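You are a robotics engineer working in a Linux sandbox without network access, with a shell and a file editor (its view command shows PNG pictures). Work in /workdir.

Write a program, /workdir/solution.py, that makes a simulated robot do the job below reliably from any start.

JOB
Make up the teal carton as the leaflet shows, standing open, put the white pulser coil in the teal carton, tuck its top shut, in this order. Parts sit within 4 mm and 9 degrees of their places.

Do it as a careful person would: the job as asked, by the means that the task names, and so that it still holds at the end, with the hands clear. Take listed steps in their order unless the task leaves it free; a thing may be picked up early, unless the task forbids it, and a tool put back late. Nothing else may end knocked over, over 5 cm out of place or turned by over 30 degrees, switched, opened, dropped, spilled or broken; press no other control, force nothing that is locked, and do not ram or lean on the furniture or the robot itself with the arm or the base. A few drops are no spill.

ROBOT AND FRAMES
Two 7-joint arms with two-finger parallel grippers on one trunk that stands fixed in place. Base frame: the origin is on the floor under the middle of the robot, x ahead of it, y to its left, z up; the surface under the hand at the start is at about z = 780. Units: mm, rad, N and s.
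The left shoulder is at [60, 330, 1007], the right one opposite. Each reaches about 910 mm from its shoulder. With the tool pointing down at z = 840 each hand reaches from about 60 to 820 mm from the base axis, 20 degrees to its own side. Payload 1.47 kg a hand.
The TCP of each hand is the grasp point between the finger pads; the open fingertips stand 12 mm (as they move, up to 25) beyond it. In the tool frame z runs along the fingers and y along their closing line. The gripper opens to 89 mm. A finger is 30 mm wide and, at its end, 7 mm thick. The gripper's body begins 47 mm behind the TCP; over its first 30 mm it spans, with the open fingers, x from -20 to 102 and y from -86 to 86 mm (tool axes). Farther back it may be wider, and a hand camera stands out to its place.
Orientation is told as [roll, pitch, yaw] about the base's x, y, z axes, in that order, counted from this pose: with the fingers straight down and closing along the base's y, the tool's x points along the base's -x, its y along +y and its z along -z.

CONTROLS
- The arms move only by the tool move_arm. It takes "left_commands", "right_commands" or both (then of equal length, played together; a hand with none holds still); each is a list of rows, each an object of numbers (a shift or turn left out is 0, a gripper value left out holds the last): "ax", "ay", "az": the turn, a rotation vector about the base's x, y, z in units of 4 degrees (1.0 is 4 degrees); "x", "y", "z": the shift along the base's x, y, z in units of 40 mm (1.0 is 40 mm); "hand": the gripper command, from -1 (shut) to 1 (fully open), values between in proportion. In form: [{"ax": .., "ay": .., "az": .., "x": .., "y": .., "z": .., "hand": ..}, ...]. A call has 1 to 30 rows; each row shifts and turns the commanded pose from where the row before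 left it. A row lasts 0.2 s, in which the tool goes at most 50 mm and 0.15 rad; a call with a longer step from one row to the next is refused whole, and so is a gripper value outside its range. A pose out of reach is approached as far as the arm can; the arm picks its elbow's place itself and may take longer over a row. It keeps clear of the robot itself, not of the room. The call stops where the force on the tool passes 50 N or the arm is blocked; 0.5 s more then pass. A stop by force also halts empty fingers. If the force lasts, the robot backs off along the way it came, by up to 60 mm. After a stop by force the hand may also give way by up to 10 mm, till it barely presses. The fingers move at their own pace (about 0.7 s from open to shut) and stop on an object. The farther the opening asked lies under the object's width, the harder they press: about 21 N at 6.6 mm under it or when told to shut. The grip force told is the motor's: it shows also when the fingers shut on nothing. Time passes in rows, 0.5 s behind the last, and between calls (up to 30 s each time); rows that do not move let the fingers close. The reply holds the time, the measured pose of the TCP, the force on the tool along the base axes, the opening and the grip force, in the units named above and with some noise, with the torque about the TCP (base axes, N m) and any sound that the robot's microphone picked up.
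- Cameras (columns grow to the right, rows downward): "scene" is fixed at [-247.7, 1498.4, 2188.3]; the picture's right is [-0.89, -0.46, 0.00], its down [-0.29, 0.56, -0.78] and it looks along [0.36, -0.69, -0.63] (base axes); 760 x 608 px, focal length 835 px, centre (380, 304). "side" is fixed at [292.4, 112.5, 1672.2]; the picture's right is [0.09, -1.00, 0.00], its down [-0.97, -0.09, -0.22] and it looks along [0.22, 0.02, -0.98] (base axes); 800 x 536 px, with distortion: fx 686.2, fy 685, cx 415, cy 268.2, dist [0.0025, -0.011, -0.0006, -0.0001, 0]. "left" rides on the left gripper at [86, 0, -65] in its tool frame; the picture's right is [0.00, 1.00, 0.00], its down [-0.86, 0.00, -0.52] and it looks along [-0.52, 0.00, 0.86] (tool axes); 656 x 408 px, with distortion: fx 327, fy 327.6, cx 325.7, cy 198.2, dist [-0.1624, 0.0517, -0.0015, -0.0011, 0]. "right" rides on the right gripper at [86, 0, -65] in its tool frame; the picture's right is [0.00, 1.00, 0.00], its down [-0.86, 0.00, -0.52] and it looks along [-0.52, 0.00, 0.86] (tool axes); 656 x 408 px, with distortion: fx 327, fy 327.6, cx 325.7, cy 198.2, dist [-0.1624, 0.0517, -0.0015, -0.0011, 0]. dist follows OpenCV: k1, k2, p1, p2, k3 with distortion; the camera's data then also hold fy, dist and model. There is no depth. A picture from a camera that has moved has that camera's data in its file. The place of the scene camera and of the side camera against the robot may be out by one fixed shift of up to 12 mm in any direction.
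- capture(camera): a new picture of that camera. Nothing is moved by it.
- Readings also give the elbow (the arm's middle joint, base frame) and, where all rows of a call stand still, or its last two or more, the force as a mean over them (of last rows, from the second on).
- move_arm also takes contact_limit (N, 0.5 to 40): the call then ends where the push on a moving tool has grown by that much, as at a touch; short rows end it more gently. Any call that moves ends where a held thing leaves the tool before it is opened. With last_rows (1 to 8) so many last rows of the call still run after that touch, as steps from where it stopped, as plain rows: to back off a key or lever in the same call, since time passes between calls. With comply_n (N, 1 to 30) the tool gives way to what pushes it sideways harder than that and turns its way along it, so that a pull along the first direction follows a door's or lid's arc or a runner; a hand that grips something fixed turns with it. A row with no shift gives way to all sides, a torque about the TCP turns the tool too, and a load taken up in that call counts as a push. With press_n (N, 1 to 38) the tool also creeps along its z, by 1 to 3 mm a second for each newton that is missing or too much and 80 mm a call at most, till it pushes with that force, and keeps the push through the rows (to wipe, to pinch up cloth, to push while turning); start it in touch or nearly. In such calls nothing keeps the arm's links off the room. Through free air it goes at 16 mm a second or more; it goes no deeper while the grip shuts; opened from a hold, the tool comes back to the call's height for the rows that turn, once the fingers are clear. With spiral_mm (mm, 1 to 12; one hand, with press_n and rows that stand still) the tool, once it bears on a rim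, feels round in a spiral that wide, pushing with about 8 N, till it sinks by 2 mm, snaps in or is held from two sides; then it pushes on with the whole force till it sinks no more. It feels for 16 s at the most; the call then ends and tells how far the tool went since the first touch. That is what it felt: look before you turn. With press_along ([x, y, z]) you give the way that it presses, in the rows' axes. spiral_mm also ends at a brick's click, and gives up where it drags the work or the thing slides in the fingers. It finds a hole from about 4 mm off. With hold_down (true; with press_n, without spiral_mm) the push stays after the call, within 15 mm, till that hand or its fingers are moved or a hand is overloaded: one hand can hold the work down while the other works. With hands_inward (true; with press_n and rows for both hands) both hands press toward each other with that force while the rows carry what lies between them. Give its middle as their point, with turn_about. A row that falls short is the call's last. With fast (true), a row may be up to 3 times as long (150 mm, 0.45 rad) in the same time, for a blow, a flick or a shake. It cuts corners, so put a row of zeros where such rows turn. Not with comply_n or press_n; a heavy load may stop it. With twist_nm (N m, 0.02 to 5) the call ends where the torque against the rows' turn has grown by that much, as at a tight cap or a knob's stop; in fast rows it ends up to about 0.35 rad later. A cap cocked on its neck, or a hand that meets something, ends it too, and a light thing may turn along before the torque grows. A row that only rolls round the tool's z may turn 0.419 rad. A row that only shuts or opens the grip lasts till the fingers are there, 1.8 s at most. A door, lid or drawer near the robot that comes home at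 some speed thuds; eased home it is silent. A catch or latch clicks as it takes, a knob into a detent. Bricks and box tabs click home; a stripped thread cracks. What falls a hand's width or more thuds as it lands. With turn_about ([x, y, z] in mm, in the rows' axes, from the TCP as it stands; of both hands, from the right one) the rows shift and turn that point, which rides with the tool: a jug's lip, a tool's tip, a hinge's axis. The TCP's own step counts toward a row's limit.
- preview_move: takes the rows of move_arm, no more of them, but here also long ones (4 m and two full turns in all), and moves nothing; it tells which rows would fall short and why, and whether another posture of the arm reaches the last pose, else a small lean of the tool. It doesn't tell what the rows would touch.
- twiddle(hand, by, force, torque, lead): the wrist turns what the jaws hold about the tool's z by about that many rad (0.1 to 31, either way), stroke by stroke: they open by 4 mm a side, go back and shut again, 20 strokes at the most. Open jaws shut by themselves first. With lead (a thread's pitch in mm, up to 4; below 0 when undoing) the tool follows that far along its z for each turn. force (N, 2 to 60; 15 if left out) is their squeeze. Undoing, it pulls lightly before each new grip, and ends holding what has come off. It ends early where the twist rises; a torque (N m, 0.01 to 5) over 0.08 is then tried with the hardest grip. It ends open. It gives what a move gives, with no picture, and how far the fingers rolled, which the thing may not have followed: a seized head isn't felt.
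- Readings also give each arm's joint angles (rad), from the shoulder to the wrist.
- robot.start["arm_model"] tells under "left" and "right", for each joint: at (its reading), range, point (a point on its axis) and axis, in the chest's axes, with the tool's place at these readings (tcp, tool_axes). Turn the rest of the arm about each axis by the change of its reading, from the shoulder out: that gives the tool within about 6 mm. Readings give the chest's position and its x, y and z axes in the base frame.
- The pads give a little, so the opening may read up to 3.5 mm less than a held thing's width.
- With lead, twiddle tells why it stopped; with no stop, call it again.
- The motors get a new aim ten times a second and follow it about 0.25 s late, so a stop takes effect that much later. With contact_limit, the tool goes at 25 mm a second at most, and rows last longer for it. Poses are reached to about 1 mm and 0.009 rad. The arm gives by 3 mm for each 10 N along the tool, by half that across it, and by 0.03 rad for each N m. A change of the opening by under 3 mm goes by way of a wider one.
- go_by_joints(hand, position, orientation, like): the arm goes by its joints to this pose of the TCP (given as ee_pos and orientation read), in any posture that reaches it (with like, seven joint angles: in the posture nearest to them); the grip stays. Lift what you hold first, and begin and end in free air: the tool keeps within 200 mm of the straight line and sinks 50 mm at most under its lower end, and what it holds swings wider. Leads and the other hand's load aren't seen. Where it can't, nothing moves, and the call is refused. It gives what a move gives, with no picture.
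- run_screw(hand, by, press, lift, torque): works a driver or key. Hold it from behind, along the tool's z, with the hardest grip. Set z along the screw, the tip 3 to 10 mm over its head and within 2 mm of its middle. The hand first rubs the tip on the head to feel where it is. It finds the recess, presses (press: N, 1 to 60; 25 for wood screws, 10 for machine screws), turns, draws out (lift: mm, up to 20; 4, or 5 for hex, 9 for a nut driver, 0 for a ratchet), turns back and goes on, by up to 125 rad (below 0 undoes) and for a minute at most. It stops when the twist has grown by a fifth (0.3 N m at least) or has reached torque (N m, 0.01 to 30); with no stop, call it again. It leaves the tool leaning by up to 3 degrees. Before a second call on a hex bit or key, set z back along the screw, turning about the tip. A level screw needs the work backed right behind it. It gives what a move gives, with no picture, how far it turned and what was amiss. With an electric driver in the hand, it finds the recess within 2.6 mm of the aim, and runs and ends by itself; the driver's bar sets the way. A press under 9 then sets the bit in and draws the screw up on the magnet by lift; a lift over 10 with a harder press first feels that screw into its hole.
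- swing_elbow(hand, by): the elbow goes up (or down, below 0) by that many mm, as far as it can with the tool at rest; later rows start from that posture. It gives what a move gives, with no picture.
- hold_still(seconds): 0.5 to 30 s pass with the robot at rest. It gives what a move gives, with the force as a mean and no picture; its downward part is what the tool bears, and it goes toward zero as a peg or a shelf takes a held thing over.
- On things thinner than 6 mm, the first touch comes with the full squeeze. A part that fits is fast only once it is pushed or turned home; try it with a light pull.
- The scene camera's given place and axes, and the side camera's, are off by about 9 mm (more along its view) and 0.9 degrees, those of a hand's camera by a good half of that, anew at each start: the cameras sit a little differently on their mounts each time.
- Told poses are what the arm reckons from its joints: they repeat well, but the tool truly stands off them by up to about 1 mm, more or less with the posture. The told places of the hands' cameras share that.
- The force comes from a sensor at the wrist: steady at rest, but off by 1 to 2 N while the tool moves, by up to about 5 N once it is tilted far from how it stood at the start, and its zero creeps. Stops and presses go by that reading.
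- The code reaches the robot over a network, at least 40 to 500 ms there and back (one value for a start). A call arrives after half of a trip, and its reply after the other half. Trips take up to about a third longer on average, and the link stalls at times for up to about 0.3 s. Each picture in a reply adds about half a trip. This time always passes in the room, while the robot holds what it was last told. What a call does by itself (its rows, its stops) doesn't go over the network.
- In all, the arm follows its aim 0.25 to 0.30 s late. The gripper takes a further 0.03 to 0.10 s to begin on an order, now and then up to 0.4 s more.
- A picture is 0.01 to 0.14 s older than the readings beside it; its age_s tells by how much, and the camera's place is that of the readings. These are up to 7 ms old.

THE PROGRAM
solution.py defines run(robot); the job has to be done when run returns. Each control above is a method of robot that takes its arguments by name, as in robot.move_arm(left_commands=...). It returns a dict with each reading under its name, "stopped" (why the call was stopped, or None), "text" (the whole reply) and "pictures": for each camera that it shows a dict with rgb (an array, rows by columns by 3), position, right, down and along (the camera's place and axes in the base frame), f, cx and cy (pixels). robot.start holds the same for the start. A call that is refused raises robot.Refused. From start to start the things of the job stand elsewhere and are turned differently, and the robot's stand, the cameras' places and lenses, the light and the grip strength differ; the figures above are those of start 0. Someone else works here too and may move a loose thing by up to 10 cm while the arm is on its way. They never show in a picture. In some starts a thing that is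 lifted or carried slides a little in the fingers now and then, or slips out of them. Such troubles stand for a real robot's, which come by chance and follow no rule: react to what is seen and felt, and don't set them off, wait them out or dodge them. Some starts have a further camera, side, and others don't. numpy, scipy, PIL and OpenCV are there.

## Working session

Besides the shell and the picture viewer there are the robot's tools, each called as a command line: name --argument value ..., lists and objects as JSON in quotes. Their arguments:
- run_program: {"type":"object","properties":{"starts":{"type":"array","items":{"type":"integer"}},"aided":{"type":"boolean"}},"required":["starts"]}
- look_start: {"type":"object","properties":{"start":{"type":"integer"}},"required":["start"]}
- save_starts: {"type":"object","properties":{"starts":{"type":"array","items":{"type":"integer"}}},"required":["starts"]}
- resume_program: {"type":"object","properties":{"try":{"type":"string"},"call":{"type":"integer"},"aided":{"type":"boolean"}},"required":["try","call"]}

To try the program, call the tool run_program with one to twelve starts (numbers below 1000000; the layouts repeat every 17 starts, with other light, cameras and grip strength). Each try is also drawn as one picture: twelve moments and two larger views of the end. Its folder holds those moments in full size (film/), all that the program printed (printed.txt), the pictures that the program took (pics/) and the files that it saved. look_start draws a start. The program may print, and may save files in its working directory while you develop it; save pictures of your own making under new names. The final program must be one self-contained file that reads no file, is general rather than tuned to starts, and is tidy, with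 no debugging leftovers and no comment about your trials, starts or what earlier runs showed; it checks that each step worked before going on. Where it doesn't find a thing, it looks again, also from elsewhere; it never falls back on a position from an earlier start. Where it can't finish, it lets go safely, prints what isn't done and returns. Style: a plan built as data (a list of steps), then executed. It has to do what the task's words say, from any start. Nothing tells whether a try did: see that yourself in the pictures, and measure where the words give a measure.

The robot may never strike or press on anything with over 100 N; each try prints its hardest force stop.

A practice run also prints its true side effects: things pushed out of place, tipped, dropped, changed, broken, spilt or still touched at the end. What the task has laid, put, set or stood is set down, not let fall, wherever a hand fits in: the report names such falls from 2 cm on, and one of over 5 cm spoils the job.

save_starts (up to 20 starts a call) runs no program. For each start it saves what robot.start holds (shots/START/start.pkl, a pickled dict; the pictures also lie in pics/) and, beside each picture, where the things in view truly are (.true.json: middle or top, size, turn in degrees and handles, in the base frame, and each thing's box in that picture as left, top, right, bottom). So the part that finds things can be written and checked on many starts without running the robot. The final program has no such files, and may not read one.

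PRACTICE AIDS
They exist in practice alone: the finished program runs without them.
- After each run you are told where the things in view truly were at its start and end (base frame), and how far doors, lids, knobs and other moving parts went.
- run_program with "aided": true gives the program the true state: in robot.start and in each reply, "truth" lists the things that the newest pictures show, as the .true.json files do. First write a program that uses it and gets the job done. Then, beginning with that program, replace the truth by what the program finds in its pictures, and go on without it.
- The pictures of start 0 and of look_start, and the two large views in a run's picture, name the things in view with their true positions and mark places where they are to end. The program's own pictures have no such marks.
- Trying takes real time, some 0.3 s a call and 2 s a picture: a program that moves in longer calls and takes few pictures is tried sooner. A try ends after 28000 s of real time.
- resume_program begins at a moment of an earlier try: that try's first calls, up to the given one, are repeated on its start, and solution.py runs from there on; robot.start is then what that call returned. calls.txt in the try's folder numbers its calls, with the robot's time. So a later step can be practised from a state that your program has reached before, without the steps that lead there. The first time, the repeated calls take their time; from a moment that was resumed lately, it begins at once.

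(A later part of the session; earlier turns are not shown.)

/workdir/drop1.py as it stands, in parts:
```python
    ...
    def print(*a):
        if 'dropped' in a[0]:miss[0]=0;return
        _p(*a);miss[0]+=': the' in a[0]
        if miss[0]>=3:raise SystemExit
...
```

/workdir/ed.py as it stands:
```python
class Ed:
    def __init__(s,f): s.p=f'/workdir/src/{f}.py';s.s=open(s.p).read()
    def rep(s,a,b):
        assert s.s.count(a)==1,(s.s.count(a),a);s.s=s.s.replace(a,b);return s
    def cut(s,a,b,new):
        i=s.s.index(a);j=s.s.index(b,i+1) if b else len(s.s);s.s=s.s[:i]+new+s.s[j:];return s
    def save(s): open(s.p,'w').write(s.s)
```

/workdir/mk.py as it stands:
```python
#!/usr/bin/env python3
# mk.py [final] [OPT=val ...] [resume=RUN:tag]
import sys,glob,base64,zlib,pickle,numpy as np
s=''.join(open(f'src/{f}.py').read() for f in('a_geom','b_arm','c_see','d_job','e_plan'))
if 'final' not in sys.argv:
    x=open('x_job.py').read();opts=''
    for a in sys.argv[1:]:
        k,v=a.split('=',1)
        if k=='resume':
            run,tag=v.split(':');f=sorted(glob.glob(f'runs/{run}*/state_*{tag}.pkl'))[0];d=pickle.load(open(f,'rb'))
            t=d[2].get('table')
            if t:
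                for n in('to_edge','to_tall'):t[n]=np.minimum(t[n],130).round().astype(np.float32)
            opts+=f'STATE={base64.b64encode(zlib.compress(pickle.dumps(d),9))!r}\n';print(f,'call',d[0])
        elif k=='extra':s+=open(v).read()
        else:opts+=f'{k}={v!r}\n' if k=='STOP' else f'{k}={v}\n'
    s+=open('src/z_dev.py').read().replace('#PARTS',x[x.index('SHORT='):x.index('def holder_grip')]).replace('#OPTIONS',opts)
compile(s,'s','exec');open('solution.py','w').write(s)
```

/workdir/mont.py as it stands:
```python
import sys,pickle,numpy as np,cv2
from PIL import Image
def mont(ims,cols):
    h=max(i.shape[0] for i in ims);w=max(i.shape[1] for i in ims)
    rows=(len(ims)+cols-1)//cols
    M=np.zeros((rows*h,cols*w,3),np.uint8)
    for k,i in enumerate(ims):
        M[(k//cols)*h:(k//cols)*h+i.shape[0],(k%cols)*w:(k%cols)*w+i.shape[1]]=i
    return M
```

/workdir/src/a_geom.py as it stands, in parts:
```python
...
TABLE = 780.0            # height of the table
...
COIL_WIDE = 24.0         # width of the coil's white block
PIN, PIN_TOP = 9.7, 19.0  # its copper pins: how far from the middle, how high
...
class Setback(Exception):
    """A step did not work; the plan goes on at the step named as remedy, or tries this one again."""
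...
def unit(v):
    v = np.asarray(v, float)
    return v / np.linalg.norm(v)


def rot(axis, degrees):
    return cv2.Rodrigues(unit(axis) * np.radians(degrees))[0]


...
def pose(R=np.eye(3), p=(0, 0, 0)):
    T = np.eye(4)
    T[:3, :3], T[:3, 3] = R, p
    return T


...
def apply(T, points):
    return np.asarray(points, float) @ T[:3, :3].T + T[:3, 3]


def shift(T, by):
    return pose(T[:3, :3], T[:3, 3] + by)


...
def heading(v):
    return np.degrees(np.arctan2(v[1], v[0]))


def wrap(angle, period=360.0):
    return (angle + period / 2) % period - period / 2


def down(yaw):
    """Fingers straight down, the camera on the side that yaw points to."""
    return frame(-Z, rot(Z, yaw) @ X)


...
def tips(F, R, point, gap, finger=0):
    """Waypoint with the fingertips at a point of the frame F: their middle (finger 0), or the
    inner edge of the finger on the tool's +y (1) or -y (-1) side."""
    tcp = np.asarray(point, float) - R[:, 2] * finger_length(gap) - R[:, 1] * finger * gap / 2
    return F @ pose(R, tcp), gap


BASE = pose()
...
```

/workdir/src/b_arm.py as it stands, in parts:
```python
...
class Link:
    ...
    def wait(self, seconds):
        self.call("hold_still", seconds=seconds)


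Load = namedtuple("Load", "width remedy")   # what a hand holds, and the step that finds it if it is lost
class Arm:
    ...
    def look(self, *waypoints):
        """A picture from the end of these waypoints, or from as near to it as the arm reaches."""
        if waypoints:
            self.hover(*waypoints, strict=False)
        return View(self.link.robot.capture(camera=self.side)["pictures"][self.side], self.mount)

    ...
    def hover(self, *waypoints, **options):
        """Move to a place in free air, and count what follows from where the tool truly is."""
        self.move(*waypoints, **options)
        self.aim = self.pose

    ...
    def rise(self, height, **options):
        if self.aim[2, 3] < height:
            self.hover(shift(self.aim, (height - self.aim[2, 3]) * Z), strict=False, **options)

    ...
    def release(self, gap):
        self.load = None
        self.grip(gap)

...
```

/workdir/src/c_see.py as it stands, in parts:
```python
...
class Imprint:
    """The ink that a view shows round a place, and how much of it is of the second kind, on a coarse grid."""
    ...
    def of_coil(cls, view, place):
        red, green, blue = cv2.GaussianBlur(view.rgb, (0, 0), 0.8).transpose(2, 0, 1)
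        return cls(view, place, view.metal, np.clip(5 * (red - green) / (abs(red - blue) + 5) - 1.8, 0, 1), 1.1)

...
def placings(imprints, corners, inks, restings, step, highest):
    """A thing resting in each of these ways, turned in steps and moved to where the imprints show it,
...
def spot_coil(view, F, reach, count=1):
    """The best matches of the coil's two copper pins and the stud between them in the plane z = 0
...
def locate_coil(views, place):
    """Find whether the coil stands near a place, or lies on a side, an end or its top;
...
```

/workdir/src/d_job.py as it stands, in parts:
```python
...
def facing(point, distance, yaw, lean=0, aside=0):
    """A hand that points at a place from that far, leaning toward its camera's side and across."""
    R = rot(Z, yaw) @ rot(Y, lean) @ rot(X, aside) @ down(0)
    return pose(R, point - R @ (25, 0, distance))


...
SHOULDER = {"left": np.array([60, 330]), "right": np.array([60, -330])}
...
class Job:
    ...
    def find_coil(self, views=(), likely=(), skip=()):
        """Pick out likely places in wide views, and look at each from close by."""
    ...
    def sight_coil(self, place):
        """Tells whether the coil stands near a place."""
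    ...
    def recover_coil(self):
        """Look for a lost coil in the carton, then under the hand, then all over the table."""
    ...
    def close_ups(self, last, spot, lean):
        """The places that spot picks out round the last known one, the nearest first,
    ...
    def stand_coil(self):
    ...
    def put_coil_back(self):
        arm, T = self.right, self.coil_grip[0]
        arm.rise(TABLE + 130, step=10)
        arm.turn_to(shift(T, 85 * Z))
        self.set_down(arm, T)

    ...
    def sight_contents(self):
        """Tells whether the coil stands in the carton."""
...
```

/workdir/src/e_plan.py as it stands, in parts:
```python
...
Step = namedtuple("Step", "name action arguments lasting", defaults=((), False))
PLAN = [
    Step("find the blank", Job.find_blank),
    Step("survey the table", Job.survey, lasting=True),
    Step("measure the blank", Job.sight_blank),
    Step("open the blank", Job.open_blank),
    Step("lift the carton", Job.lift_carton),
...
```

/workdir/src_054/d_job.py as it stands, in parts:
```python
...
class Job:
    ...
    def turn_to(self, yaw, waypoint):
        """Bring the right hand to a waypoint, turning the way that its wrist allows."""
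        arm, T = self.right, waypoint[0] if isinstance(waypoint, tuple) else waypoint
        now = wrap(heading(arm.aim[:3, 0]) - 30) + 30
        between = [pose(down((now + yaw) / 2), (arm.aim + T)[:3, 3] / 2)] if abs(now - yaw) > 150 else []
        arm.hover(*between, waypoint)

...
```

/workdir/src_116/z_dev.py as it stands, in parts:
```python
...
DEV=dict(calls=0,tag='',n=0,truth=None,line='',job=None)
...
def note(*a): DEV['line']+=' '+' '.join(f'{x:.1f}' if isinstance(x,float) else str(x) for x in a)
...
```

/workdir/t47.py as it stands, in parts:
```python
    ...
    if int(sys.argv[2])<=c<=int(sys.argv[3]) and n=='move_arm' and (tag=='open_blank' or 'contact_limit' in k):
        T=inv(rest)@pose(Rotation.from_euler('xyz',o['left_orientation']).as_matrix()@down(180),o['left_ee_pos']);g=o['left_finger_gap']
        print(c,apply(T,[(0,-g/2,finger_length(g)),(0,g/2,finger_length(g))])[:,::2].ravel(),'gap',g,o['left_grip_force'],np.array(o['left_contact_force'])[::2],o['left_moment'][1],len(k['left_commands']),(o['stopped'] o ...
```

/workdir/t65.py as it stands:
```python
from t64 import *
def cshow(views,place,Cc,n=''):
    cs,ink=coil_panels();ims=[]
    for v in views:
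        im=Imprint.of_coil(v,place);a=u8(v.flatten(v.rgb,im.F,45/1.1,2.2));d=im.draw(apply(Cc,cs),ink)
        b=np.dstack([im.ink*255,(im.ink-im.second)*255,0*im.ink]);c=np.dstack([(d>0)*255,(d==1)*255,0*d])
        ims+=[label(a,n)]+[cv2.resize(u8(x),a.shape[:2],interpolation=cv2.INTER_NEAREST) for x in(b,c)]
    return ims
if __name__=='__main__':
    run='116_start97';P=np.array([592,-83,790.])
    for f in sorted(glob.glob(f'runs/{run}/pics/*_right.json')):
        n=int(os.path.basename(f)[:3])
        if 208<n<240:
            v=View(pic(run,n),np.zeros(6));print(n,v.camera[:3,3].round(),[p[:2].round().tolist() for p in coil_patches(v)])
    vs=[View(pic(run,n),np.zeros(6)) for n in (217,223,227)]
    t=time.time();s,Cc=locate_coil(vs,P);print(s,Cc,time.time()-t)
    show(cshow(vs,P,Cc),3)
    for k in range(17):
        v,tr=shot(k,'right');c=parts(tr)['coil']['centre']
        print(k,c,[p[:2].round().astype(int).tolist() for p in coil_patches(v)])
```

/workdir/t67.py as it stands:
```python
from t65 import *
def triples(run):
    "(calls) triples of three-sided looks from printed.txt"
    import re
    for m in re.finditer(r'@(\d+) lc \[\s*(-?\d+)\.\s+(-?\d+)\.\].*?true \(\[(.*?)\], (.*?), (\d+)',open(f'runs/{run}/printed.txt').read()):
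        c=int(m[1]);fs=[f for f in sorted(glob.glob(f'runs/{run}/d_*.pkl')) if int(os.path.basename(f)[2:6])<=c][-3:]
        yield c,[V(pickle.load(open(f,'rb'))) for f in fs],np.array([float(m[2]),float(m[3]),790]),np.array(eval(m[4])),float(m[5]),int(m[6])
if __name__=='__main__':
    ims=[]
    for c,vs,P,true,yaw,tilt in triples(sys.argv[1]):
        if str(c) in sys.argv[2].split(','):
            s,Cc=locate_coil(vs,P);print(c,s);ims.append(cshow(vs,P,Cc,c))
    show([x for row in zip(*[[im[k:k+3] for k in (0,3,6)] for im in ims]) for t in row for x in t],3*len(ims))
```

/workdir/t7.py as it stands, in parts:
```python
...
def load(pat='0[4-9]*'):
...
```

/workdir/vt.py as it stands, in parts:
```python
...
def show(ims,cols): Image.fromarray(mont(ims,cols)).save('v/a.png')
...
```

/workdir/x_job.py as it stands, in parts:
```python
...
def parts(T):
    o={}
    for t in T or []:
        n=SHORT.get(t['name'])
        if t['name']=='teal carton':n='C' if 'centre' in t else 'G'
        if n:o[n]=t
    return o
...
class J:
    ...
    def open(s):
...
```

View /workdir/v/a.png

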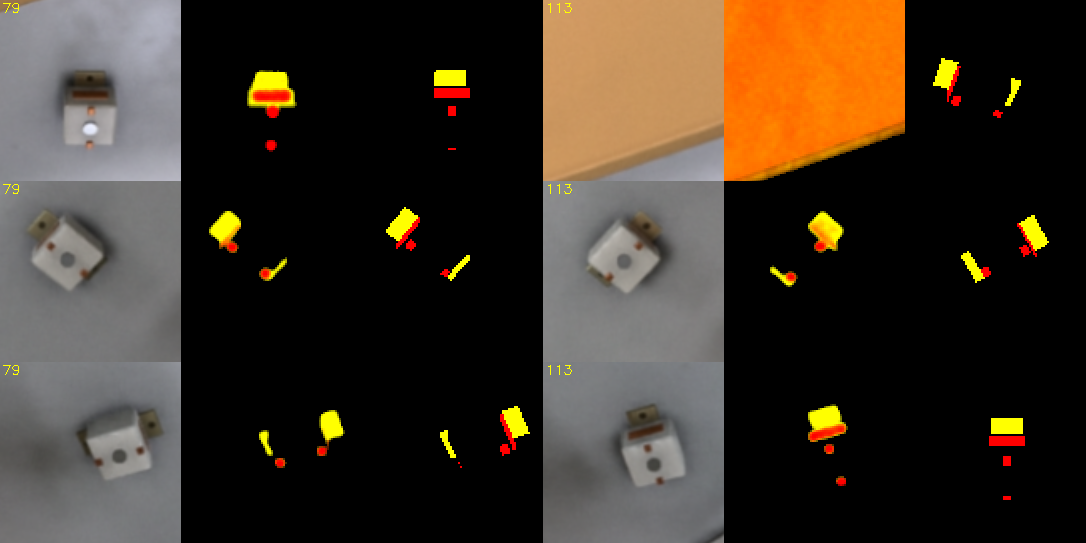

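```bash
cd /workdir; python3 - <<'E'
from ed import Ed
e=Ed('c_see')
e.rep('''    imprints = [Imprint.of_coil(view, place) for view in views]
    return max(placings(imprints, corners, inks, restings, 8, 0), key=lambda placing: placing[0])
''','''    imprints = [Imprint.of_coil(view, place) for view in views]
    imprints = [imprint for imprint in imprints if 0.002 < imprint.ink.mean() < 0.2]   # the others are blocked
    if len(imprints) < 2:
        return 0, None
    return max(placings(imprints, corners, inks, restings, 8, 0), key=lambda placing: placing[0])
''')
e.save()
e=Ed('d_job')
e.rep('''            yield self.right.look(facing(np.r_[place, TABLE], 215, yaw, -22, 15 * (place[1] > 100)))
''','''            yield self.peer(np.r_[place, TABLE], 215, yaw, -22, 15 * (place[1] > 100))
''')
e.rep('''    def look_around(self, *likely):''','''    def peer(self, place, *stance):
        """A picture from the right hand facing a place."""
        self.right.turn_to(facing(place, *stance), strict=False)
        return self.right.look()

    def look_around(self, *likely):''')
e.rep('''            view = self.right.look(facing(place, 160, toward, -18, aside))
            score, F = spot_coil(view, pose(p=place), 42)[0]
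''','''            score, F = spot_coil(self.peer(place, 160, toward, -18, aside), pose(p=place), 42)[0]
''')
e.rep('''    def find_coil(self, views=(), likely=(), skip=()):''','''    def find_coil(self, views=(), likely=(), skip=(), remedy=None):''')
e.rep('''                    if self.sight_coil(place):
                        return
        raise Setback("the coil is not in sight")''','''                    if self.sight_coil(place):
                        return
        raise Setback("the coil is not seen standing", remedy)''')
e.cut('''    def recover_coil(self):''','''    def close_ups(''','''    def find_moved_coil(self):
        self.fallen = False
        self.find_coil(likely=[self.coil[:3, 3]], skip=[self.carton.K[:3, 3]], remedy="find the lost coil")
        return "pick up the coil"

    def find_lost_coil(self):
        """A coil that has left the fingers is in the carton, or else it lies somewhere under the hand."""
        self.coil, self.fallen = pose(p=[*self.right.aim[:2, 3], TABLE + PIN_TOP]), True
        self.right.rise(TABLE + 150)
        return "centre the coil" if self.sight_contents() else "stand the coil up"

''')
e.rep('''            toward, views = heading(place[:2] - SHOULDER["right"]), []
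            for turn, leaning in ((-130, lean), (0, 5), (120, lean)):
                self.right.turn_to(facing(place, 180, toward + turn, leaning), strict=False)
                views.append(self.right.look())
            return views
''','''            toward = heading(place[:2] - SHOULDER["right"])
            return [self.peer(place, 180, toward + turn, tilt) for turn, tilt in ((-130, lean), (0, 5), (120, lean))]
''')
e.rep('''raise Setback("the coil is not in sight", "find the coil")''','''raise Setback("the coil is not in sight", "find the moved coil")''')
e.rep('''Load(COIL_WIDE, "find the coil")''','''Load(COIL_WIDE, "find the lost coil")''')
e.rep('''"the coil has been moved", "find the coil")''','''"the coil has been moved", "find the moved coil")''')
e.rep('''"the coil is not seen in the carton", "find the coil")''','''"the coil is not seen in the carton", "find the lost coil")''')
e.rep('''        self.packed = False            # whether the coil is in the carton
''','''        self.packed = False            # whether the coil is in the carton
        self.fallen = False            # whether it has fallen, and may not be on its foot
''')
e.rep('''            if C[2, 2] > 0.9:
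                return "pick up the coil"
''','''            self.fallen = C[2, 2] < 0.9
            if not self.fallen:
                return "pick up the coil"
''')
e.rep('''        if self.packed:
            return "centre the coil"
        arm = self.right
        arm.hover(shift(arm.aim, 25 * Z))''','''        if self.packed or self.fallen:
            return "centre the coil" if self.packed else "stand the coil up"
        arm = self.right
        arm.hover(shift(arm.aim, 25 * Z))''')
e.rep("(19 if on_side else 9)","(20 if on_side else 9)")
e.save()
Ed('e_plan').rep('''    Step("find the coil", Job.recover_coil),
''','''    Step("find the moved coil", Job.find_moved_coil),
    Step("find the lost coil", Job.find_lost_coil),
''').save()
E
grep -n '"find the coil"\|recover_coil' src/*.py; python3 t67.py 124_start16 79,113,120,127,140; sed -n '/def turn_coil/,/def pick_coil/p' src/d_job.py
```

```text
79 0.5024170307148272
113 0.5841554213925966
120 0
    def turn_coil(self, C):
        """Take a fallen coil, tilt it and set it down: from a side or an end it tips onto its foot,
        from its top onto an end."""
        arm, on_side, on_top = self.right, abs(C[2, 1]) > 0.7, C[2, 2] < -0.8
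        yaw = wrap(heading(C[:3, 0]), 180) if on_top else wrap(heading(C[:3, 2]) - 30) + 30
        point = apply(C, (20 if on_side else 9) * Z)   # the fingers keep off the ends of the foot
        T = tips(BASE, down(np.clip(yaw, -135, 195)), point, COIL_WIDE)[0]
        if self.room(T)[0] < 0:
            self.make_room()
        arm.turn_to((shift(T, 90 * Z), 44))
        arm.move(shift(T, 30 * Z), T, step=12, contact_limit=4)
        arm.seize(COIL, 14)
        self.coil_grip = T, 0
        F = self.free_place(point)
        tilted = tips(F, rot(Y, -62) @ down(0), (0, 0, 0), COIL_WIDE)[0]
        height = TABLE - apply(tilted @ inv(T) @ C, coil_panels()[0])[..., 2].min()
        arm.hover(shift(T, 80 * Z))
        arm.turn_to(tips(F, down(0), 90 * Z, COIL_WIDE)[0])
        arm.hover(shift(tilted, 80 * Z))
        self.set_down(arm, shift(tilted, height * Z))
        self.coil = shift(F, PIN_TOP * Z)

    def pick_coil(self):Traceback (most recent call last):
  File "/workdir/t67.py", line 12, in <module>
    s,Cc=locate_coil(vs,P);print(c,s);ims.append(cshow(vs,P,Cc,c))
                                                 ~~~~~^^^^^^^^^^^
  File "/workdir/t65.py", line 5, in cshow
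    im=Imprint.of_coil(v,place);a=u8(v.flatten(v.rgb,im.F,45/1.1,2.2));d=im.draw(apply(Cc,cs),ink)
                                                                                 ~~~~~^^^^^^^
  File "a_geom", line 78, in apply
TypeError: 'NoneType' object is not subscriptable
```

```bash
cd /workdir; python3 - <<'E'
from ed import Ed
e=Ed('d_job')
e.rep('''        yaw = wrap(heading(C[:3, 0]), 180) if on_top else wrap(heading(C[:3, 2]) - 30) + 30
        point = apply(C, (20 if on_side else 9) * Z)   # the fingers keep off the ends of the foot
        T = tips(BASE, down(np.clip(yaw, -135, 195)), point, COIL_WIDE)[0]
''','''        point = apply(C, (20 if on_side else 9) * Z)   # the fingers keep off the ends of the foot
        toward = heading(point[:2] - SHOULDER["right"])
        turn = wrap(heading(C[:3, 0]) - toward, 180) if on_top else wrap(heading(C[:3, 2]) - toward)
        T = tips(BASE, down(toward + np.clip(turn, -160, 160)), point, COIL_WIDE)[0]
''')
e.rep('''    def stand_coil(self):
''','''    def stand_coil(self):
        if self.right.load:
            self.put_coil_back()
''')
e.save()
E
cat > probe15.py <<'E'

def hook():
    def ct():
        c=parts(DEV['truth'] or []).get('coil');return c and (c['centre'],c['yaw'],c['tilt'])
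    _lc=locate_coil
    def lc(views,place):
        s,C=_lc(views,place)
        if C is None:note(f'\n  @{DEV["calls"]} blocked',place[:2].round())
        else:note(f'\n  @{DEV["calls"]} lc',place[:2].round(),f'{s:.2f} up{np.degrees(np.arccos(C[2,2])):.0f}',apply(C,10*Z).round(),round(heading(C[:3,0])),'true',ct())
        return s,C
    globals()['locate_coil']=lc
    i=[s.name for s in PLAN].index("put the coil in");old=PLAN[i].action;once=[]
    def put_coil(job):
        if once:return old(job)
        once.append(1);arm=job.right;K=job.carton.K[:3,3];c=job.coil[:3,3]
        rng=np.random.default_rng(int(K[1]*7)%1000)
        p=K+unit((c-K)*(1,1,0))*APART;p[2]=TABLE+95
        toward=heading(p[:2]-SHOULDER['right'])
        arm.turn_to(pose(down(toward),p+25*Z))
        arm.hover(pose(rot(Z,toward)@rot(Y,-rng.uniform(0,30))@rot(X,-48)@down(0),p),strict=False)
        arm.release(50);job.link.wait(1);arm.rise(TABLE+160);arm.hover(pose(down(toward),p+70*Z))
        raise Setback('dropped on purpose','find the lost coil')
    PLAN[i]=PLAN[i]._replace(action=put_coil)
E
./mk.py extra=probe15.py APART=85
```

```text
(no output)
```

run_program --starts '[84,75,86]' --aided true

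```text
start 84: the program ran to its end; ended at 649 s after 325 calls; force stops 0; side effects: none; picture: runs/125_start84/film.png
truly, at the start (base frame, mm): white pulser coil middle [517.0, -164.0, 790.0], turned -111.0 degrees; teal carton top [557.0, 48.0, 819.0], turned -168.0 degrees; top tuck middle [495.0, 130.0, 802.0], turned to 0.0 degrees (shut 90.0, open 0.0); top lid middle [501.0, 103.0, 802.0], turned to 0.0 degrees (shut 90.0, open 0.0); carton panel middle [510.0, 59.0, 802.0], turned to 6.0 degrees (shut 0.0, open 90.0); top far-side dust flap middle [545.0, 100.0, 800.0], turned to 0.0 degrees (shut 90.0, open 0.0); carton panel middle [553.0, 68.0, 800.0], turned to 6.0 degrees (shut 0.0, open 90.0); bottom label-side dust flap middle [515.0, 27.0, 799.0], turned to -0.0 degrees (shut 90.0, open 0.0); blank rest middle [534.0, 64.0, 789.0], turned -78.0 degrees; back box flap middle [565.0, -294.0, 915.0], turned to -18.0 degrees (shut 90.0, open -18.0); bottom far-side dust flap middle [561.0, 37.0, 799.0], turned to 0.0 degrees (shut 90.0, open 0.0); bottom lid middle [562.0, 25.0, 796.0], turned to -0.0 degrees (shut 90.0, open 0.0); left box flap middle [456.0, -380.0, 912.0], turned to -18.0 degrees (shut 90.0, open -18.0); bottom tuck middle [568.0, -2.0, 796.0], turned to -0.0 degrees (shut 90.0, open 0.0); sealed carton middle [495.0, -333.0, 850.0], turned 0.0 degrees; sealed carton middle [542.0, -333.0, 850.0], turned 0.0 degrees
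truly, at the end (base frame, mm): teal carton middle [464.0, 146.0, 803.0], turned -76.0 degrees; white pulser coil middle [521.0, 27.0, 794.0], turned 106.0 degrees; teal carton top [486.0, 151.0, 783.0], turned -76.0 degrees; left box flap middle [456.0, -380.0, 912.0], turned to -18.0 degrees (shut 90.0, open -18.0); back box flap middle [565.0, -294.0, 915.0], turned to -18.0 degrees (shut 90.0, open -18.0); sealed carton middle [495.0, -333.0, 850.0], turned 0.0 degrees; sealed carton middle [495.0, -380.0, 850.0], turned 0.0 degrees; sealed carton middle [495.0, -426.0, 850.0], turned 0.0 degrees; front box flap middle [565.0, -466.0, 915.0], turned to -18.0 degrees (shut 90.0, open -18.0); sealed carton middle [588.0, -333.0, 850.0], turned 0.0 degrees; sealed carton middle [588.0, -380.0, 850.0], turned 0.0 degrees; sealed carton middle [588.0, -426.0, 850.0], turned 0.0 degrees; full outer box middle [565.0, -380.0, 830.0], turned 0.0 degrees; right box flap middle [674.0, -380.0, 912.0], turned to -18.0 degrees (shut 90.0, open -18.0); sealed carton middle [635.0, -333.0, 850.0], turned 0.0 degrees; sealed carton middle [635.0, -380.0, 850.0], turned 0.0 degrees
truly, parts that move: top tuck turns from 90 (shut) to 0 (open) degrees: 0 at the start, 0 to 78.9 on the way, 56.1 at the end; top lid turns from 90 (shut) to 0 (open) degrees: 0 at the start, -89.5 to 0.2 on the way, -58 at the end; carton panel turns from 0 (shut) to 90 (open) degrees: 6 at the start, 6 to 6 on the way, 6 at the end; top far-side dust flap turns from 90 (shut) to 0 (open) degrees: 0 at the start, 0 to 0 on the way, 0 at the end; carton panel turns from 0 (shut) to 90 (open) degrees: 6 at the start, 6 to 6 on the way, 6 at the end; bottom label-side dust flap turns from 90 (shut)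 to 0 (open) degrees: -0 at the start, -0 to 93.5 on the way, 93.4 at the end; back box flap turns from 90 (shut) to -18 (open) degrees: -18 at the start, -18 to -18 on the way, -18 at the end; bottom far-side dust flap turns from 90 (shut) to 0 (open) degrees: 0 at the start, 0 to 89.4 on the way, 89.4 at the end
 true ([521.0, 27.0, 794.0], 106.0, 12) 
  @213 lc [504.  56.] 0.29 up180 [500.  60. 790.] 96 true ([521.0, 27.0, 794.0], 106.0, 12) 
  @220 lc [522.  12.] 0.26 up0 [516.  25. 790.] 120 true ([521.0, 27.0, 794.0], 106.0, 12) 
  @227 lc [573.  57.] 0.38 up180 [569.  74. 790.] 112 true ([521.0, 27.0, 794.0], 106.0, 12) <stopped in row 9 (right hand): the force on the tool changed>
stand the coil up: the right arm stopped: stopped in row 9 (right hand): the force on the tool changed by as much as was asked; the commanded pose now lies on the row's line, as far along as the tool got
232 stand_coil: 
  @248 lc [536.  39.] 0.21 up180 [516.  40. 790.] -32 true ([521.0, 27.0, 794.0], 106.0, 12) 
  @255 lc [503.  57.] 0.29 up180 [500.  59. 790.] 104 true ([521.0, 27.0, 794.0], 106.0, 12) 
  @262 lc [519.  10.] 0.26 up0 [516.  26. 790.] 120 true ([521.0, 27.0, 794.0], 106.0, 12) 
  @262 lc [567.  73.] 0.37 up180 [569.  76. 790.] -64 true ([521.0, 27.0, 794.0], 106.0, 12) <stopped in row 8 (right hand): the force on the tool changed>
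stand the coil up: the right arm stopped: stopped in row 8 (right hand): the force on the tool changed by as much as was asked; the commanded pose now lies on the row's line, as far along as the tool got
267 stand_coil: 
  @283 lc [538.  39.] 0.19 up180 [517.  39. 790.] -32 true ([521.0, 27.0, 794.0], 106.0, 12) 
  @290 lc [502.  57.] 0.29 up180 [500.  59. 790.] 96 true ([521.0, 27.0, 794.0], 106.0, 12) 
  @290 lc [568.  74.] 0.36 up180 [569.  75. 790.] 112 true ([521.0, 27.0, 794.0], 106.0, 12) <stopped in row 9 (right hand): the force on the tool changed>
stand the coil up: the right arm stopped: stopped in row 9 (right hand): the force on the tool changed by as much as was asked; the commanded pose now lies on the row's line, as far along as the tool got
295 stand_coil: 
  @311 lc [503.  57.] 0.29 up180 [499.  59. 790.] 104 true ([521.0, 27.0, 794.0], 106.0, 12) 
  @318 lc [525.  14.] 0.26 up0 [517.  25. 790.] -72 true ([521.0, 27.0, 794.0], 106.0, 12) 
  @318 lc [567.  73.] 0.37 up180 [570.  75. 790.] -72 true ([521.0, 27.0, 794.0], 106.0, 12) <stopped in row 9 (right hand): the force on the tool changed>
stand the coil up: the right arm stopped: stopped in row 9 (right hand): the force on the tool changed by as much as was asked; the commanded pose now lies on the row's line, as far along as the tool got
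Not done: put the coil in, centre the coil, steady the carton, fold the top dust flaps, tuck the top shut, let go
calls 325 t 649

start 75: the program ran to its end; ended at 538 s after 293 calls; force stops 0; side effects: none; picture: runs/125_start75/film.png
truly, at the start (base frame, mm): white pulser coil middle [592.0, -78.0, 790.0], turned 136.0 degrees; teal carton top [508.0, 138.0, 819.0], turned -113.0 degrees; top far-side dust flap middle [459.0, 157.0, 800.0], turned to 0.0 degrees (shut 90.0, open 0.0); carton panel middle [489.0, 146.0, 800.0], turned to 6.0 degrees (shut 0.0, open 90.0); top tuck middle [406.0, 133.0, 802.0], turned to 0.0 degrees (shut 90.0, open 0.0); top lid middle [431.0, 123.0, 802.0], turned to 0.0 degrees (shut 90.0, open 0.0); bottom far-side dust flap middle [519.0, 134.0, 799.0], turned to 0.0 degrees (shut 90.0, open 0.0); blank rest middle [482.0, 128.0, 789.0], turned -23.0 degrees; bottom lid middle [530.0, 129.0, 796.0], turned to -0.0 degrees (shut 90.0, open 0.0); carton panel middle [472.0, 105.0, 802.0], turned to 6.0 degrees (shut 0.0, open 90.0); bottom tuck middle [556.0, 118.0, 796.0], turned to -0.0 degrees (shut 90.0, open 0.0); bottom label-side dust flap middle [502.0, 92.0, 799.0], turned to -0.0 degrees (shut 90.0, open 0.0); carton leaflet middle [753.0, 154.0, 913.0], turned -47.0 degrees; back box flap middle [784.0, -127.0, 915.0], turned to -18.0 degrees (shut 90.0, open -18.0)
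truly, at the end (base frame, mm): teal carton middle [543.0, 70.0, 803.0], turned -80.0 degrees; white pulser coil middle [567.0, 73.0, 792.0], turned 97.0 degrees; teal carton top [565.0, 74.0, 783.0], turned -80.0 degrees; blank rest middle [482.0, 128.0, 789.0], turned -23.0 degrees; top far-side dust flap middle [565.0, 85.0, 825.0], turned to 89.3 degrees (shut 90.0, open 0.0); carton panel middle [562.0, 96.0, 803.0], turned to 89.7 degrees (shut 0.0, open 90.0); top lid middle [565.0, 73.0, 826.0], turned to 90.0 degrees (shut 90.0, open 0.0); top tuck middle [546.0, 70.0, 819.0], turned to 102.1 degrees (shut 90.0, open 0.0); carton panel middle [587.0, 77.0, 803.0], turned to 89.7 degrees (shut 0.0, open 90.0); bottom far-side dust flap middle [562.0, 84.0, 781.0], turned to 89.3 degrees (shut 90.0, open 0.0); side panel middle [569.0, 51.0, 803.0], turned to 89.7 degrees (shut 0.0, open 90.0); bottom tuck middle [585.0, 77.0, 787.0], turned to 99.5 degrees (shut 90.0, open 0.0); bottom lid middle [565.0, 74.0, 780.0], turned to 90.0 degrees (shut 90.0, open 0.0); bottom label-side dust flap middle [568.0, 63.0, 781.0], turned to 89.4 degrees (shut 90.0, open 0.0); carton leaflet middle [769.0, 148.0, 913.0], turned -49.0 degrees; back box flap middle [784.0, -127.0, 915.0], turned to -18.0 degrees (shut 90.0, open -18.0)
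truly, parts that move: top far-side dust flap turns from 90 (shut) to 0 (open) degrees: 0 at the start, 0 to 90.6 on the way, 89.3 at the end; carton panel turns from 0 (shut) to 90 (open) degrees: 6 at the start, 6 to 6 on the way, 6 at the end; top tuck turns from 90 (shut) to 0 (open) degrees: 0 at the start, 0 to 102.1 on the way, 102.1 at the end; top lid turns from 90 (shut) to 0 (open) degrees: 0 at the start, -91.5 to 90 on the way, 90 at the end; bottom far-side dust flap turns from 90 (shut) to 0 (open) degrees: 0 at the start, 0 to 91.9 on the way, 89.3 at the end; bottom lid turns from 90 (shut) to 0 (open) degrees: -0 at the start, -72.7 to 90 on the way, 90 at the end; carton panel turns from 0 (shut) to 90 (open) degrees: 6 at the start, 6 to 6 on the way, 6 at the end; bottom tuck turns from 90 (shut) to 0 (open) degrees: -0 at the start, -0 to 111.6 on the way, 99.5 at the end
1 survey: spot [563.  68.] 14 mount [ 0.4 -0.9 -5.5]
80 tuckb: lid-30(-30) [63/67/85/87 89(90) 94(94) 112(112) 57.8/111.6]
tuck the bottom shut: the tuck does not point at the slot
102 tuckb: lid-45(-46) [68/55/86/92 94(93) 94(93) 100(100) 61.7/99.5] lid90(90) > 90.0/99.5/89.3/91.8
put the coil in: dropped on purpose
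189 stand_coil: 
  @198 lc [587. -35.] 0.52 up0 [599. -25. 790.] 32 true ([598.0, -25.0, 790.0], -145.0, 0)
206 put_coil: [-2.3 -0.7] -5.0
214 centre_coil: <stopped in row 8 (right hand): the force on the tool changed> <stopped in row 9 (right hand): the force on the tool changed> [-0.3 -1.2] -2.0 seen [-0.3 -0.1] -3.0
263 tuckt: lid-72(-60) [62/67/85/80 86(85) 86(87) 103(102) 61.0/102.1] lid90(90) > 90.0/102.1/89.3/-
286 finish: lid90(90)
The coil is in the carton, and the carton is shut.
calls 293 t 538

start 86: the program ran to its end; ended at 665 s after 293 calls; force stops 0; side effects: none; picture: runs/125_start86/film.png
truly, at the start (base frame, mm): white pulser coil middle [534.0, -44.0, 790.0], turned 138.0 degrees; teal carton top [547.0, 56.0, 819.0], turned -180.0 degrees; back box flap middle [565.0, -344.0, 915.0], turned to -18.0 degrees (shut 90.0, open -18.0); top tuck middle [503.0, 149.0, 802.0], turned to 0.0 degrees (shut 90.0, open 0.0); bottom tuck middle [548.0, 5.0, 796.0], turned to -0.0 degrees (shut 90.0, open 0.0); top lid middle [503.0, 121.0, 802.0], turned to 0.0 degrees (shut 90.0, open 0.0); bottom label-side dust flap middle [502.0, 44.0, 799.0], turned to -0.0 degrees (shut 90.0, open 0.0); bottom lid middle [547.0, 32.0, 796.0], turned to -0.0 degrees (shut 90.0, open 0.0); bottom far-side dust flap middle [549.0, 44.0, 799.0], turned to 0.0 degrees (shut 90.0, open 0.0); carton panel middle [503.0, 76.0, 802.0], turned to 6.0 degrees (shut 0.0, open 90.0); side panel middle [503.0, 76.0, 799.0], turned to 6.0 degrees (shut 0.0, open 90.0); top far-side dust flap middle [546.0, 109.0, 800.0], turned to 0.0 degrees (shut 90.0, open 0.0); carton panel middle [547.0, 77.0, 800.0], turned to 6.0 degrees (shut 0.0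, open 90.0); sealed carton middle [495.0, -383.0, 850.0], turned 0.0 degrees; carton leaflet middle [733.0, -79.0, 913.0], turned -88.0 degrees; blank rest middle [528.0, 77.0, 789.0], turned -90.0 degrees
truly, at the end (base frame, mm): teal carton middle [476.0, -163.0, 803.0], turned -67.0 degrees; white pulser coil middle [557.0, -76.0, 790.0], turned -122.0 degrees; teal carton top [496.0, -154.0, 783.0], turned -67.0 degrees; left box flap middle [456.0, -430.0, 912.0], turned to -18.0 degrees (shut 90.0, open -18.0); back box flap middle [565.0, -344.0, 915.0], turned to -18.0 degrees (shut 90.0, open -18.0); sealed carton middle [495.0, -383.0, 850.0], turned 0.0 degrees; sealed carton middle [495.0, -430.0, 850.0], turned 0.0 degrees; top label-side dust flap middle [506.0, -181.0, 833.0], turned to -36.7 degrees (shut 90.0, open 0.0); sealed carton middle [542.0, -430.0, 850.0], turned 0.0 degrees; sealed carton middle [495.0, -476.0, 850.0], turned 0.0 degrees; top far-side dust flap middle [489.0, -133.0, 836.0], turned to 0.0 degrees (shut 90.0, open 0.0); front box flap middle [565.0, -516.0, 915.0], turned to -18.0 degrees (shut 90.0, open -18.0); top tuck middle [551.0, -131.0, 854.0], turned to 61.2 degrees (shut 90.0, open 0.0); top lid middle [534.0, -138.0, 836.0], turned to -60.3 degrees (shut 90.0, open 0.0); sealed carton middle [542.0, -476.0, 850.0], turned 0.0 degrees; side panel middle [505.0, -175.0, 803.0], turned to 90.4 degrees (shut 0.0, open 90.0)
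truly, parts that move: back box flap turns from 90 (shut) to -18 (open) degrees: -18 at the start, -18 to -18 on the way, -18 at the end; top tuck turns from 90 (shut) to 0 (open) degrees: 0 at the start, 0 to 75.5 on the way, 61.2 at the end; bottom tuck turns from 90 (shut) to 0 (open) degrees: -0 at the start, -0 to 106.5 on the way, 103.8 at the end; top lid turns from 90 (shut) to 0 (open) degrees: 0 at the start, -91.9 to 0.3 on the way, -60.3 at the end; bottom label-side dust flap turns from 90 (shut) to 0 (open) degrees: -0 at the start, -0 to 100 on the way, 99.9 at the end; bottom lid turns from 90 (shut) to 0 (open) degrees: -0 at the start, -59.8 to 90 on the way, 90 at the end; bottom far-side dust flap turns from 90 (shut) to 0 (open) degrees: 0 at the start, 0 to 90.5 on the way, 89.4 at the end; carton panel turns from 0 (shut) to 90 (open) degrees: 6 at the start, 6 to 6 on the way, 6 at the end
coil in: dropped on purpose
167 stand_coil: 
  @176 lc [503. -95.] 0.03 up113 [ 502. -111.  794.] 100 true ([557.0, -76.0, 790.0], -122.0, 0) 
  @183 lc [568. -67.] 0.16 up113 [559. -73. 794.] 68 true ([557.0, -76.0, 790.0], -122.0, 0) 
  @190 lc [ 471. -110.] 0.07 up90 [ 470. -102.  792.] -32 true ([557.0, -76.0, 790.0], -122.0, 0) 
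  @197 lc [ 586. -112.] 0.06 up90 [578. -97. 792.] 136 true ([557.0, -76.0, 790.0], -122.0, 0) 
  @204 lc [532.  52.] 0.15 up90 [552.  50. 792.] 16 true ([557.0, -76.0, 790.0], -122.0, 0) 
  @211 lc [498.  58.] 0.29 up180 [495.  74. 790.] 96 true ([557.0, -76.0, 790.0], -122.0, 0) 
  @218 lc [493.  91.] 0.30 up180 [493.  80. 790.] 88 true ([557.0, -76.0, 790.0], -122.0, 0)
stand the coil up: the right hand has missed its grip
228 stand_coil: 
  @237 lc [495.  70.] 0.30 up180 [493.  77. 790.] 88 true ([557.0, -76.0, 790.0], -122.0, 0) 
  @244 lc [560.  73.] 0.31 up180 [565.  79. 790.] 96 true ([557.0, -76.0, 790.0], -122.0, 0) <stopped in row 9 (right hand): the force on the tool changed>
stand the coil up: the right arm stopped: stopped in row 9 (right hand): the force on the tool changed by as much as was asked; the commanded pose now lies on the row's line, as far along as the tool got
249 stand_coil: 
  @258 lc [560.  74.] 0.31 up180 [565.  80. 790.] -80 true ([557.0, -76.0, 790.0], -122.0, 0) <stopped in row 9 (right hand): the force on the tool changed>
stand the coil up: the right arm stopped: stopped in row 9 (right hand): the force on the tool changed by as much as was asked; the commanded pose now lies on the row's line, as far along as the tool got
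263 stand_coil: 
  @272 lc [561.  74.] 0.32 up180 [565.  79. 790.] 96 true ([557.0, -76.0, 790.0], -122.0, 0) <stopped in row 9 (right hand): the force on the tool changed>
stand the coil up: the right arm stopped: stopped in row 9 (right hand): the force on the tool changed by as much as was asked; the commanded pose now lies on the row's line, as far along as the tool got
277 stand_coil: 
  @286 lc [560.  74.] 0.32 up180 [565.  80. 790.] -80 true ([557.0, -76.0, 790.0], -122.0, 0) <stopped in row 8 (right hand): the force on the tool changed>
stand the coil up: the right arm stopped: stopped in row 8 (right hand): the force on the tool changed by as much as was asked; the commanded pose now lies on the row's line, as far along as the tool got
Not done: put the coil in, centre the coil, steady the carton, fold the top dust flaps, tuck the top shut, let go
calls 293 t 664
```

```bash
cd /workdir; grep -a "@" runs/125_start84/printed.txt | head -4 | cut -c1-150; python3 - <<'E'
from t67 import *
ims=[]
for run,cs in (('125_start84',(220,227)),('125_start86',(183,218))):
    for c,vs,P,true,yaw,tilt in triples(run):
        if c in cs:
            s,Cc=locate_coil(vs,P);ims.append(cshow(vs,P,Cc,c))
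show([x for pair in (ims[:2],ims[2:]) for row in zip(*[[im[k:k+3] for k in (0,3,6)] for im in pair]) for t in row for x in t],6)
last=None
for f in sorted(glob.glob('runs/125_start75/d_*.pkl')):
    d=pickle.load(open(f,'rb'))
    for t in d['truth']:
        if t['name']=='carton leaflet':
            if t['centre']!=last:print(pf if last else '',f[-26:],t['centre']);last=t['centre']
            pf=f[-26:]
L=pickle.load(open('runs/125_start75/log.pkl','rb'))
for c,tag,n,k,o in L:
    if 'right_ee_pos' in o and 178<c<200:print(c,tag,n,np.array(o['right_ee_pos']).round(),np.degrees(o['right_orientation']).round(),np.array(o['right_contact_force']))
E
```

```text
  @187 lc [522.  19.] 0.25 up0 [508.  27. 790.] 104 true ([524.0, 31.0, 797.0], 95.0, 35) 
  @187 lc [505.  56.] 0.38 up180 [500.  59. 790.] 104 true ([524.0, 31.0, 797.0], 95.0, 35)
  @213 lc [538.  40.] 0.20 up180 [517.  39. 790.] 144 true ([521.0, 27.0, 794.0], 106.0, 12) 
  @213 lc [504.  56.] 0.29 up180 [500.  60. 790.] 96 true ([521.0, 27.0, 794.0], 106.0, 12) 
 _start75/d_0004_survey.pkl [753.0, 154.0, 913.0]
tart75/d_0148_lay_back.pkl 5_start75/d_0167_stand.pkl [754.0, 155.0, 913.0]
tart75/d_0214_put_coil.pkl t75/d_0217_centre_coil.pkl [764.0, 147.0, 913.0]
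t75/d_0226_centre_coil.pkl t75/d_0228_centre_coil.pkl [765.0, 147.0, 913.0]
_start75/d_0245_steady.pkl _start75/d_0249_steady.pkl [769.0, 148.0, 913.0]
179 put_coil move_arm [581. -11. 901.] [   0.    0. -149.] [-0.3  0.   0.7]
180 put_coil move_arm [580. -12. 875.] [  47.   25. -149.] [-1.   1.1  0.7]
181 put_coil move_arm [581. -12. 875.] [  47.   25. -149.] [-1.3  1.   1.4]
182 put_coil hold_still [581. -12. 875.] [  47.   25. -149.] [-1.2  1.2  1.3]
183 put_coil move_arm [580. -13. 940.] [  48.   25. -149.] [-1.4  1.   1.2]
184 put_coil move_arm [581. -11. 945.] [   0.    0. -149.] [ 0.  -0.5  0.4]
185 put_coil move_arm [ 580.  -11. 1015.] [   0.    0. -149.] [-0.1  0.   0.6]
186 put_coil move_arm [ 580.  -11. 1015.] [   0.    0. -149.] [-0.3  0.2  0.6]
187 put_coil move_arm [ 580.  -11. 1015.] [   0.    0. -149.] [-0.2 -0.1  0.7]
188 find_lost_coil move_arm [556. 129. 910.] [  0.  -0. 100.] [-0.5 -0.2  0.8]
190 stand_coil move_arm [ 557.  129. 1001.] [ -0.  -1. 100.] [-0.5 -0.2  0.8]
191 stand_coil go_by_joints [ 400. -300. 1100.] [  0.  -0. 180.] [-0.3 -0.3  0.8]
192 stand_coil go_by_joints [ 400. -300. 1100.] [  0.  -0. 180.] [ 0.  -0.2  0.9]
193 stand_coil move_arm [575. -53. 967.] [  0. -22.  81.] [-0.2 -0.7  0.7]
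195 stand_coil move_arm [572. -16. 971.] [   0.   -5. -148.] [-0.4 -0.1  0.4]
197 stand_coil move_arm [541.  10. 966.] [ -0. -22. -28.] [-1.1  0.5  1. ]
199 pick_coil move_arm [541.   9. 990.] [ -0. -22. -28.] [-0.8  0.1  1.1]
```

View /workdir/v/a.png

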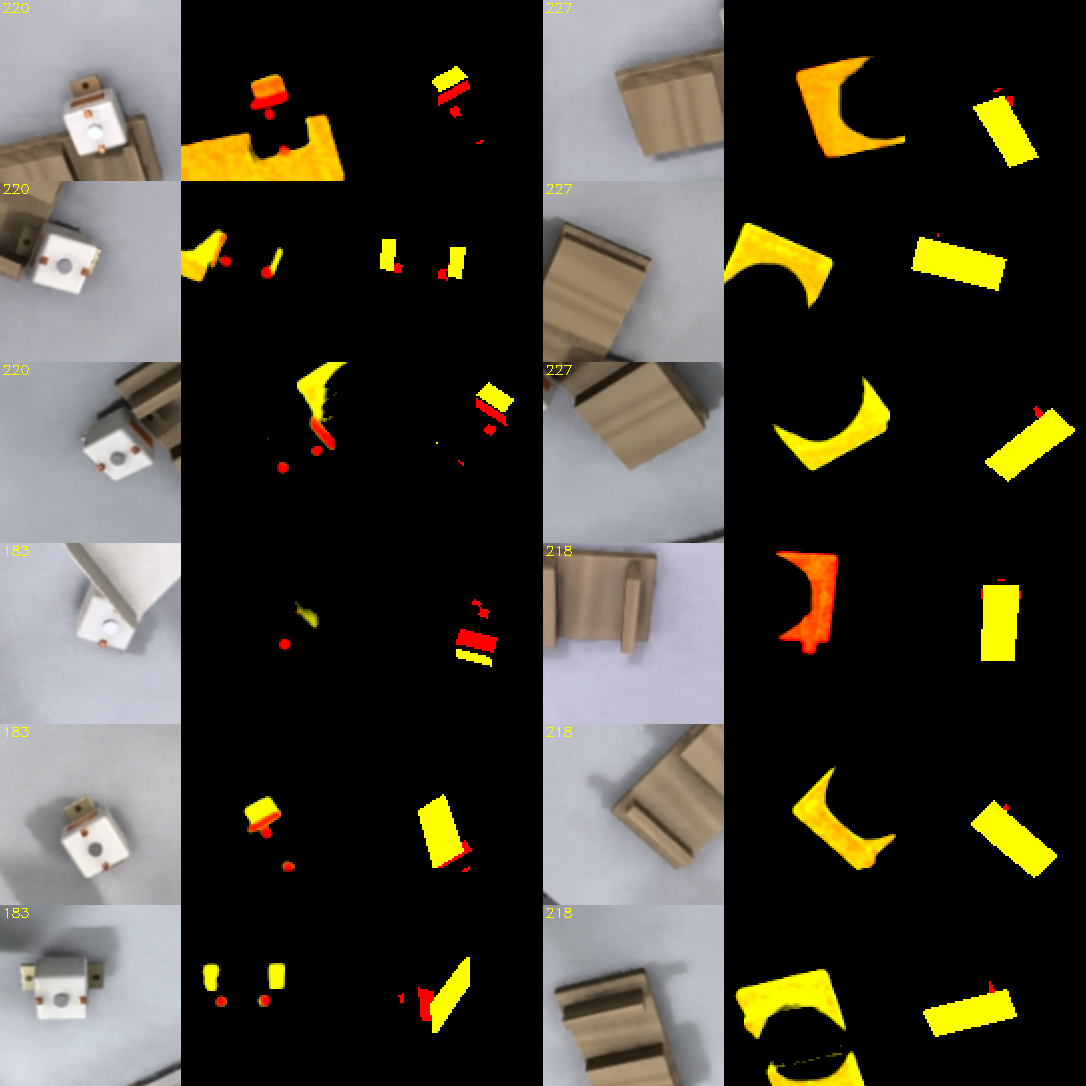

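```bash
cd /workdir; python3 - <<'E'
from vt import *
for r in sorted(glob.glob('runs/11[2457]_*')+glob.glob('runs/125_*')):
    last=None;o=[]
    for f in sorted(glob.glob(r+'/d_*.pkl')):
        try:d=pickle.load(open(f,'rb'))
        except Exception:continue
        for t in d['truth'] or []:
            if t['name']=='carton leaflet':
                c=np.array(t['centre'])
                if last is not None and np.linalg.norm(c-last)>1.5:o.append((os.path.basename(f)[2:-4],(c-last)[:2].tolist()))
                last=c
    if o:print(r,o)
L=pickle.load(open('runs/125_start75/log.pkl','rb'))
for c,tag,n,k,o in L:
    if 'left_ee_pos' in o and (214<c<218 or 244<c<250) :print(c,tag,n,np.array(o['left_ee_pos']).round(),np.degrees(o['left_orientation']).round(),np.array(o['left_contact_force']),np.array(o['left_elbow']))
d=pickle.load(open(glob.glob('runs/125_start84/d_0227*')[0].replace('x','x'),'rb')) if glob.glob('runs/125_start84/d_0227*') else None
print(parts(d['truth']).get('rest'),[t for t in d['truth'] if 'rest' in t['name']])
st=pickle.load(open(sorted(glob.glob('runs/125_start84/state_*stand_coil.pkl'))[0],'rb'));print(st[2]['rest'])
E
```

```text
runs/125_start75 [('0217_centre_coil', [10.0, -8.0]), ('0249_steady', [4.0, 1.0])]
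215 centre_coil go_by_joints [ 521.  339. 1010.] [  0.  65. 100.] [-2.1  2.3 -2.1] [ 139.1  379.  1290. ]
216 centre_coil move_arm [540. 222. 897.] [-1. 65. 99.] [-2.2  2.2 -2.2] [ 184.8  376.2 1273.1]
246 steady move_arm [554. 148. 820.] [  1.  65. 101.] [-2.3  2.3 -2. ] [ 242.   374.1 1238.1]
247 steady move_arm [560. 102. 811.] [-1. 65. 99.] [-2.1  2.2 -2.9] [ 256.   360.9 1228.9]
248 steady move_arm [560. 103. 811.] [-1. 65. 99.] [-2.   2.3 -2.4] [ 255.1  360.9 1230. ]
{'name': 'blank rest', 'centre': [535.0, 64.0, 789.0], 'size': [44.0, 86.0, 19.0], 'yaw': -78.0, 'tilt': 0, 'foot_top_z': [780.0, 799.0]} [{'name': 'blank rest', 'centre': [535.0, 64.0, 789.0], 'size': [44.0, 86.0, 19.0], 'yaw': -78.0, 'tilt': 0, 'foot_top_z': [780.0, 799.0]}]
[[  1.   -0.2   0.  531. ]
 [  0.2   1.    0.   63.5]
 [  0.    0.    1.  780. ]
 [  0.    0.    0.    1. ]]
```

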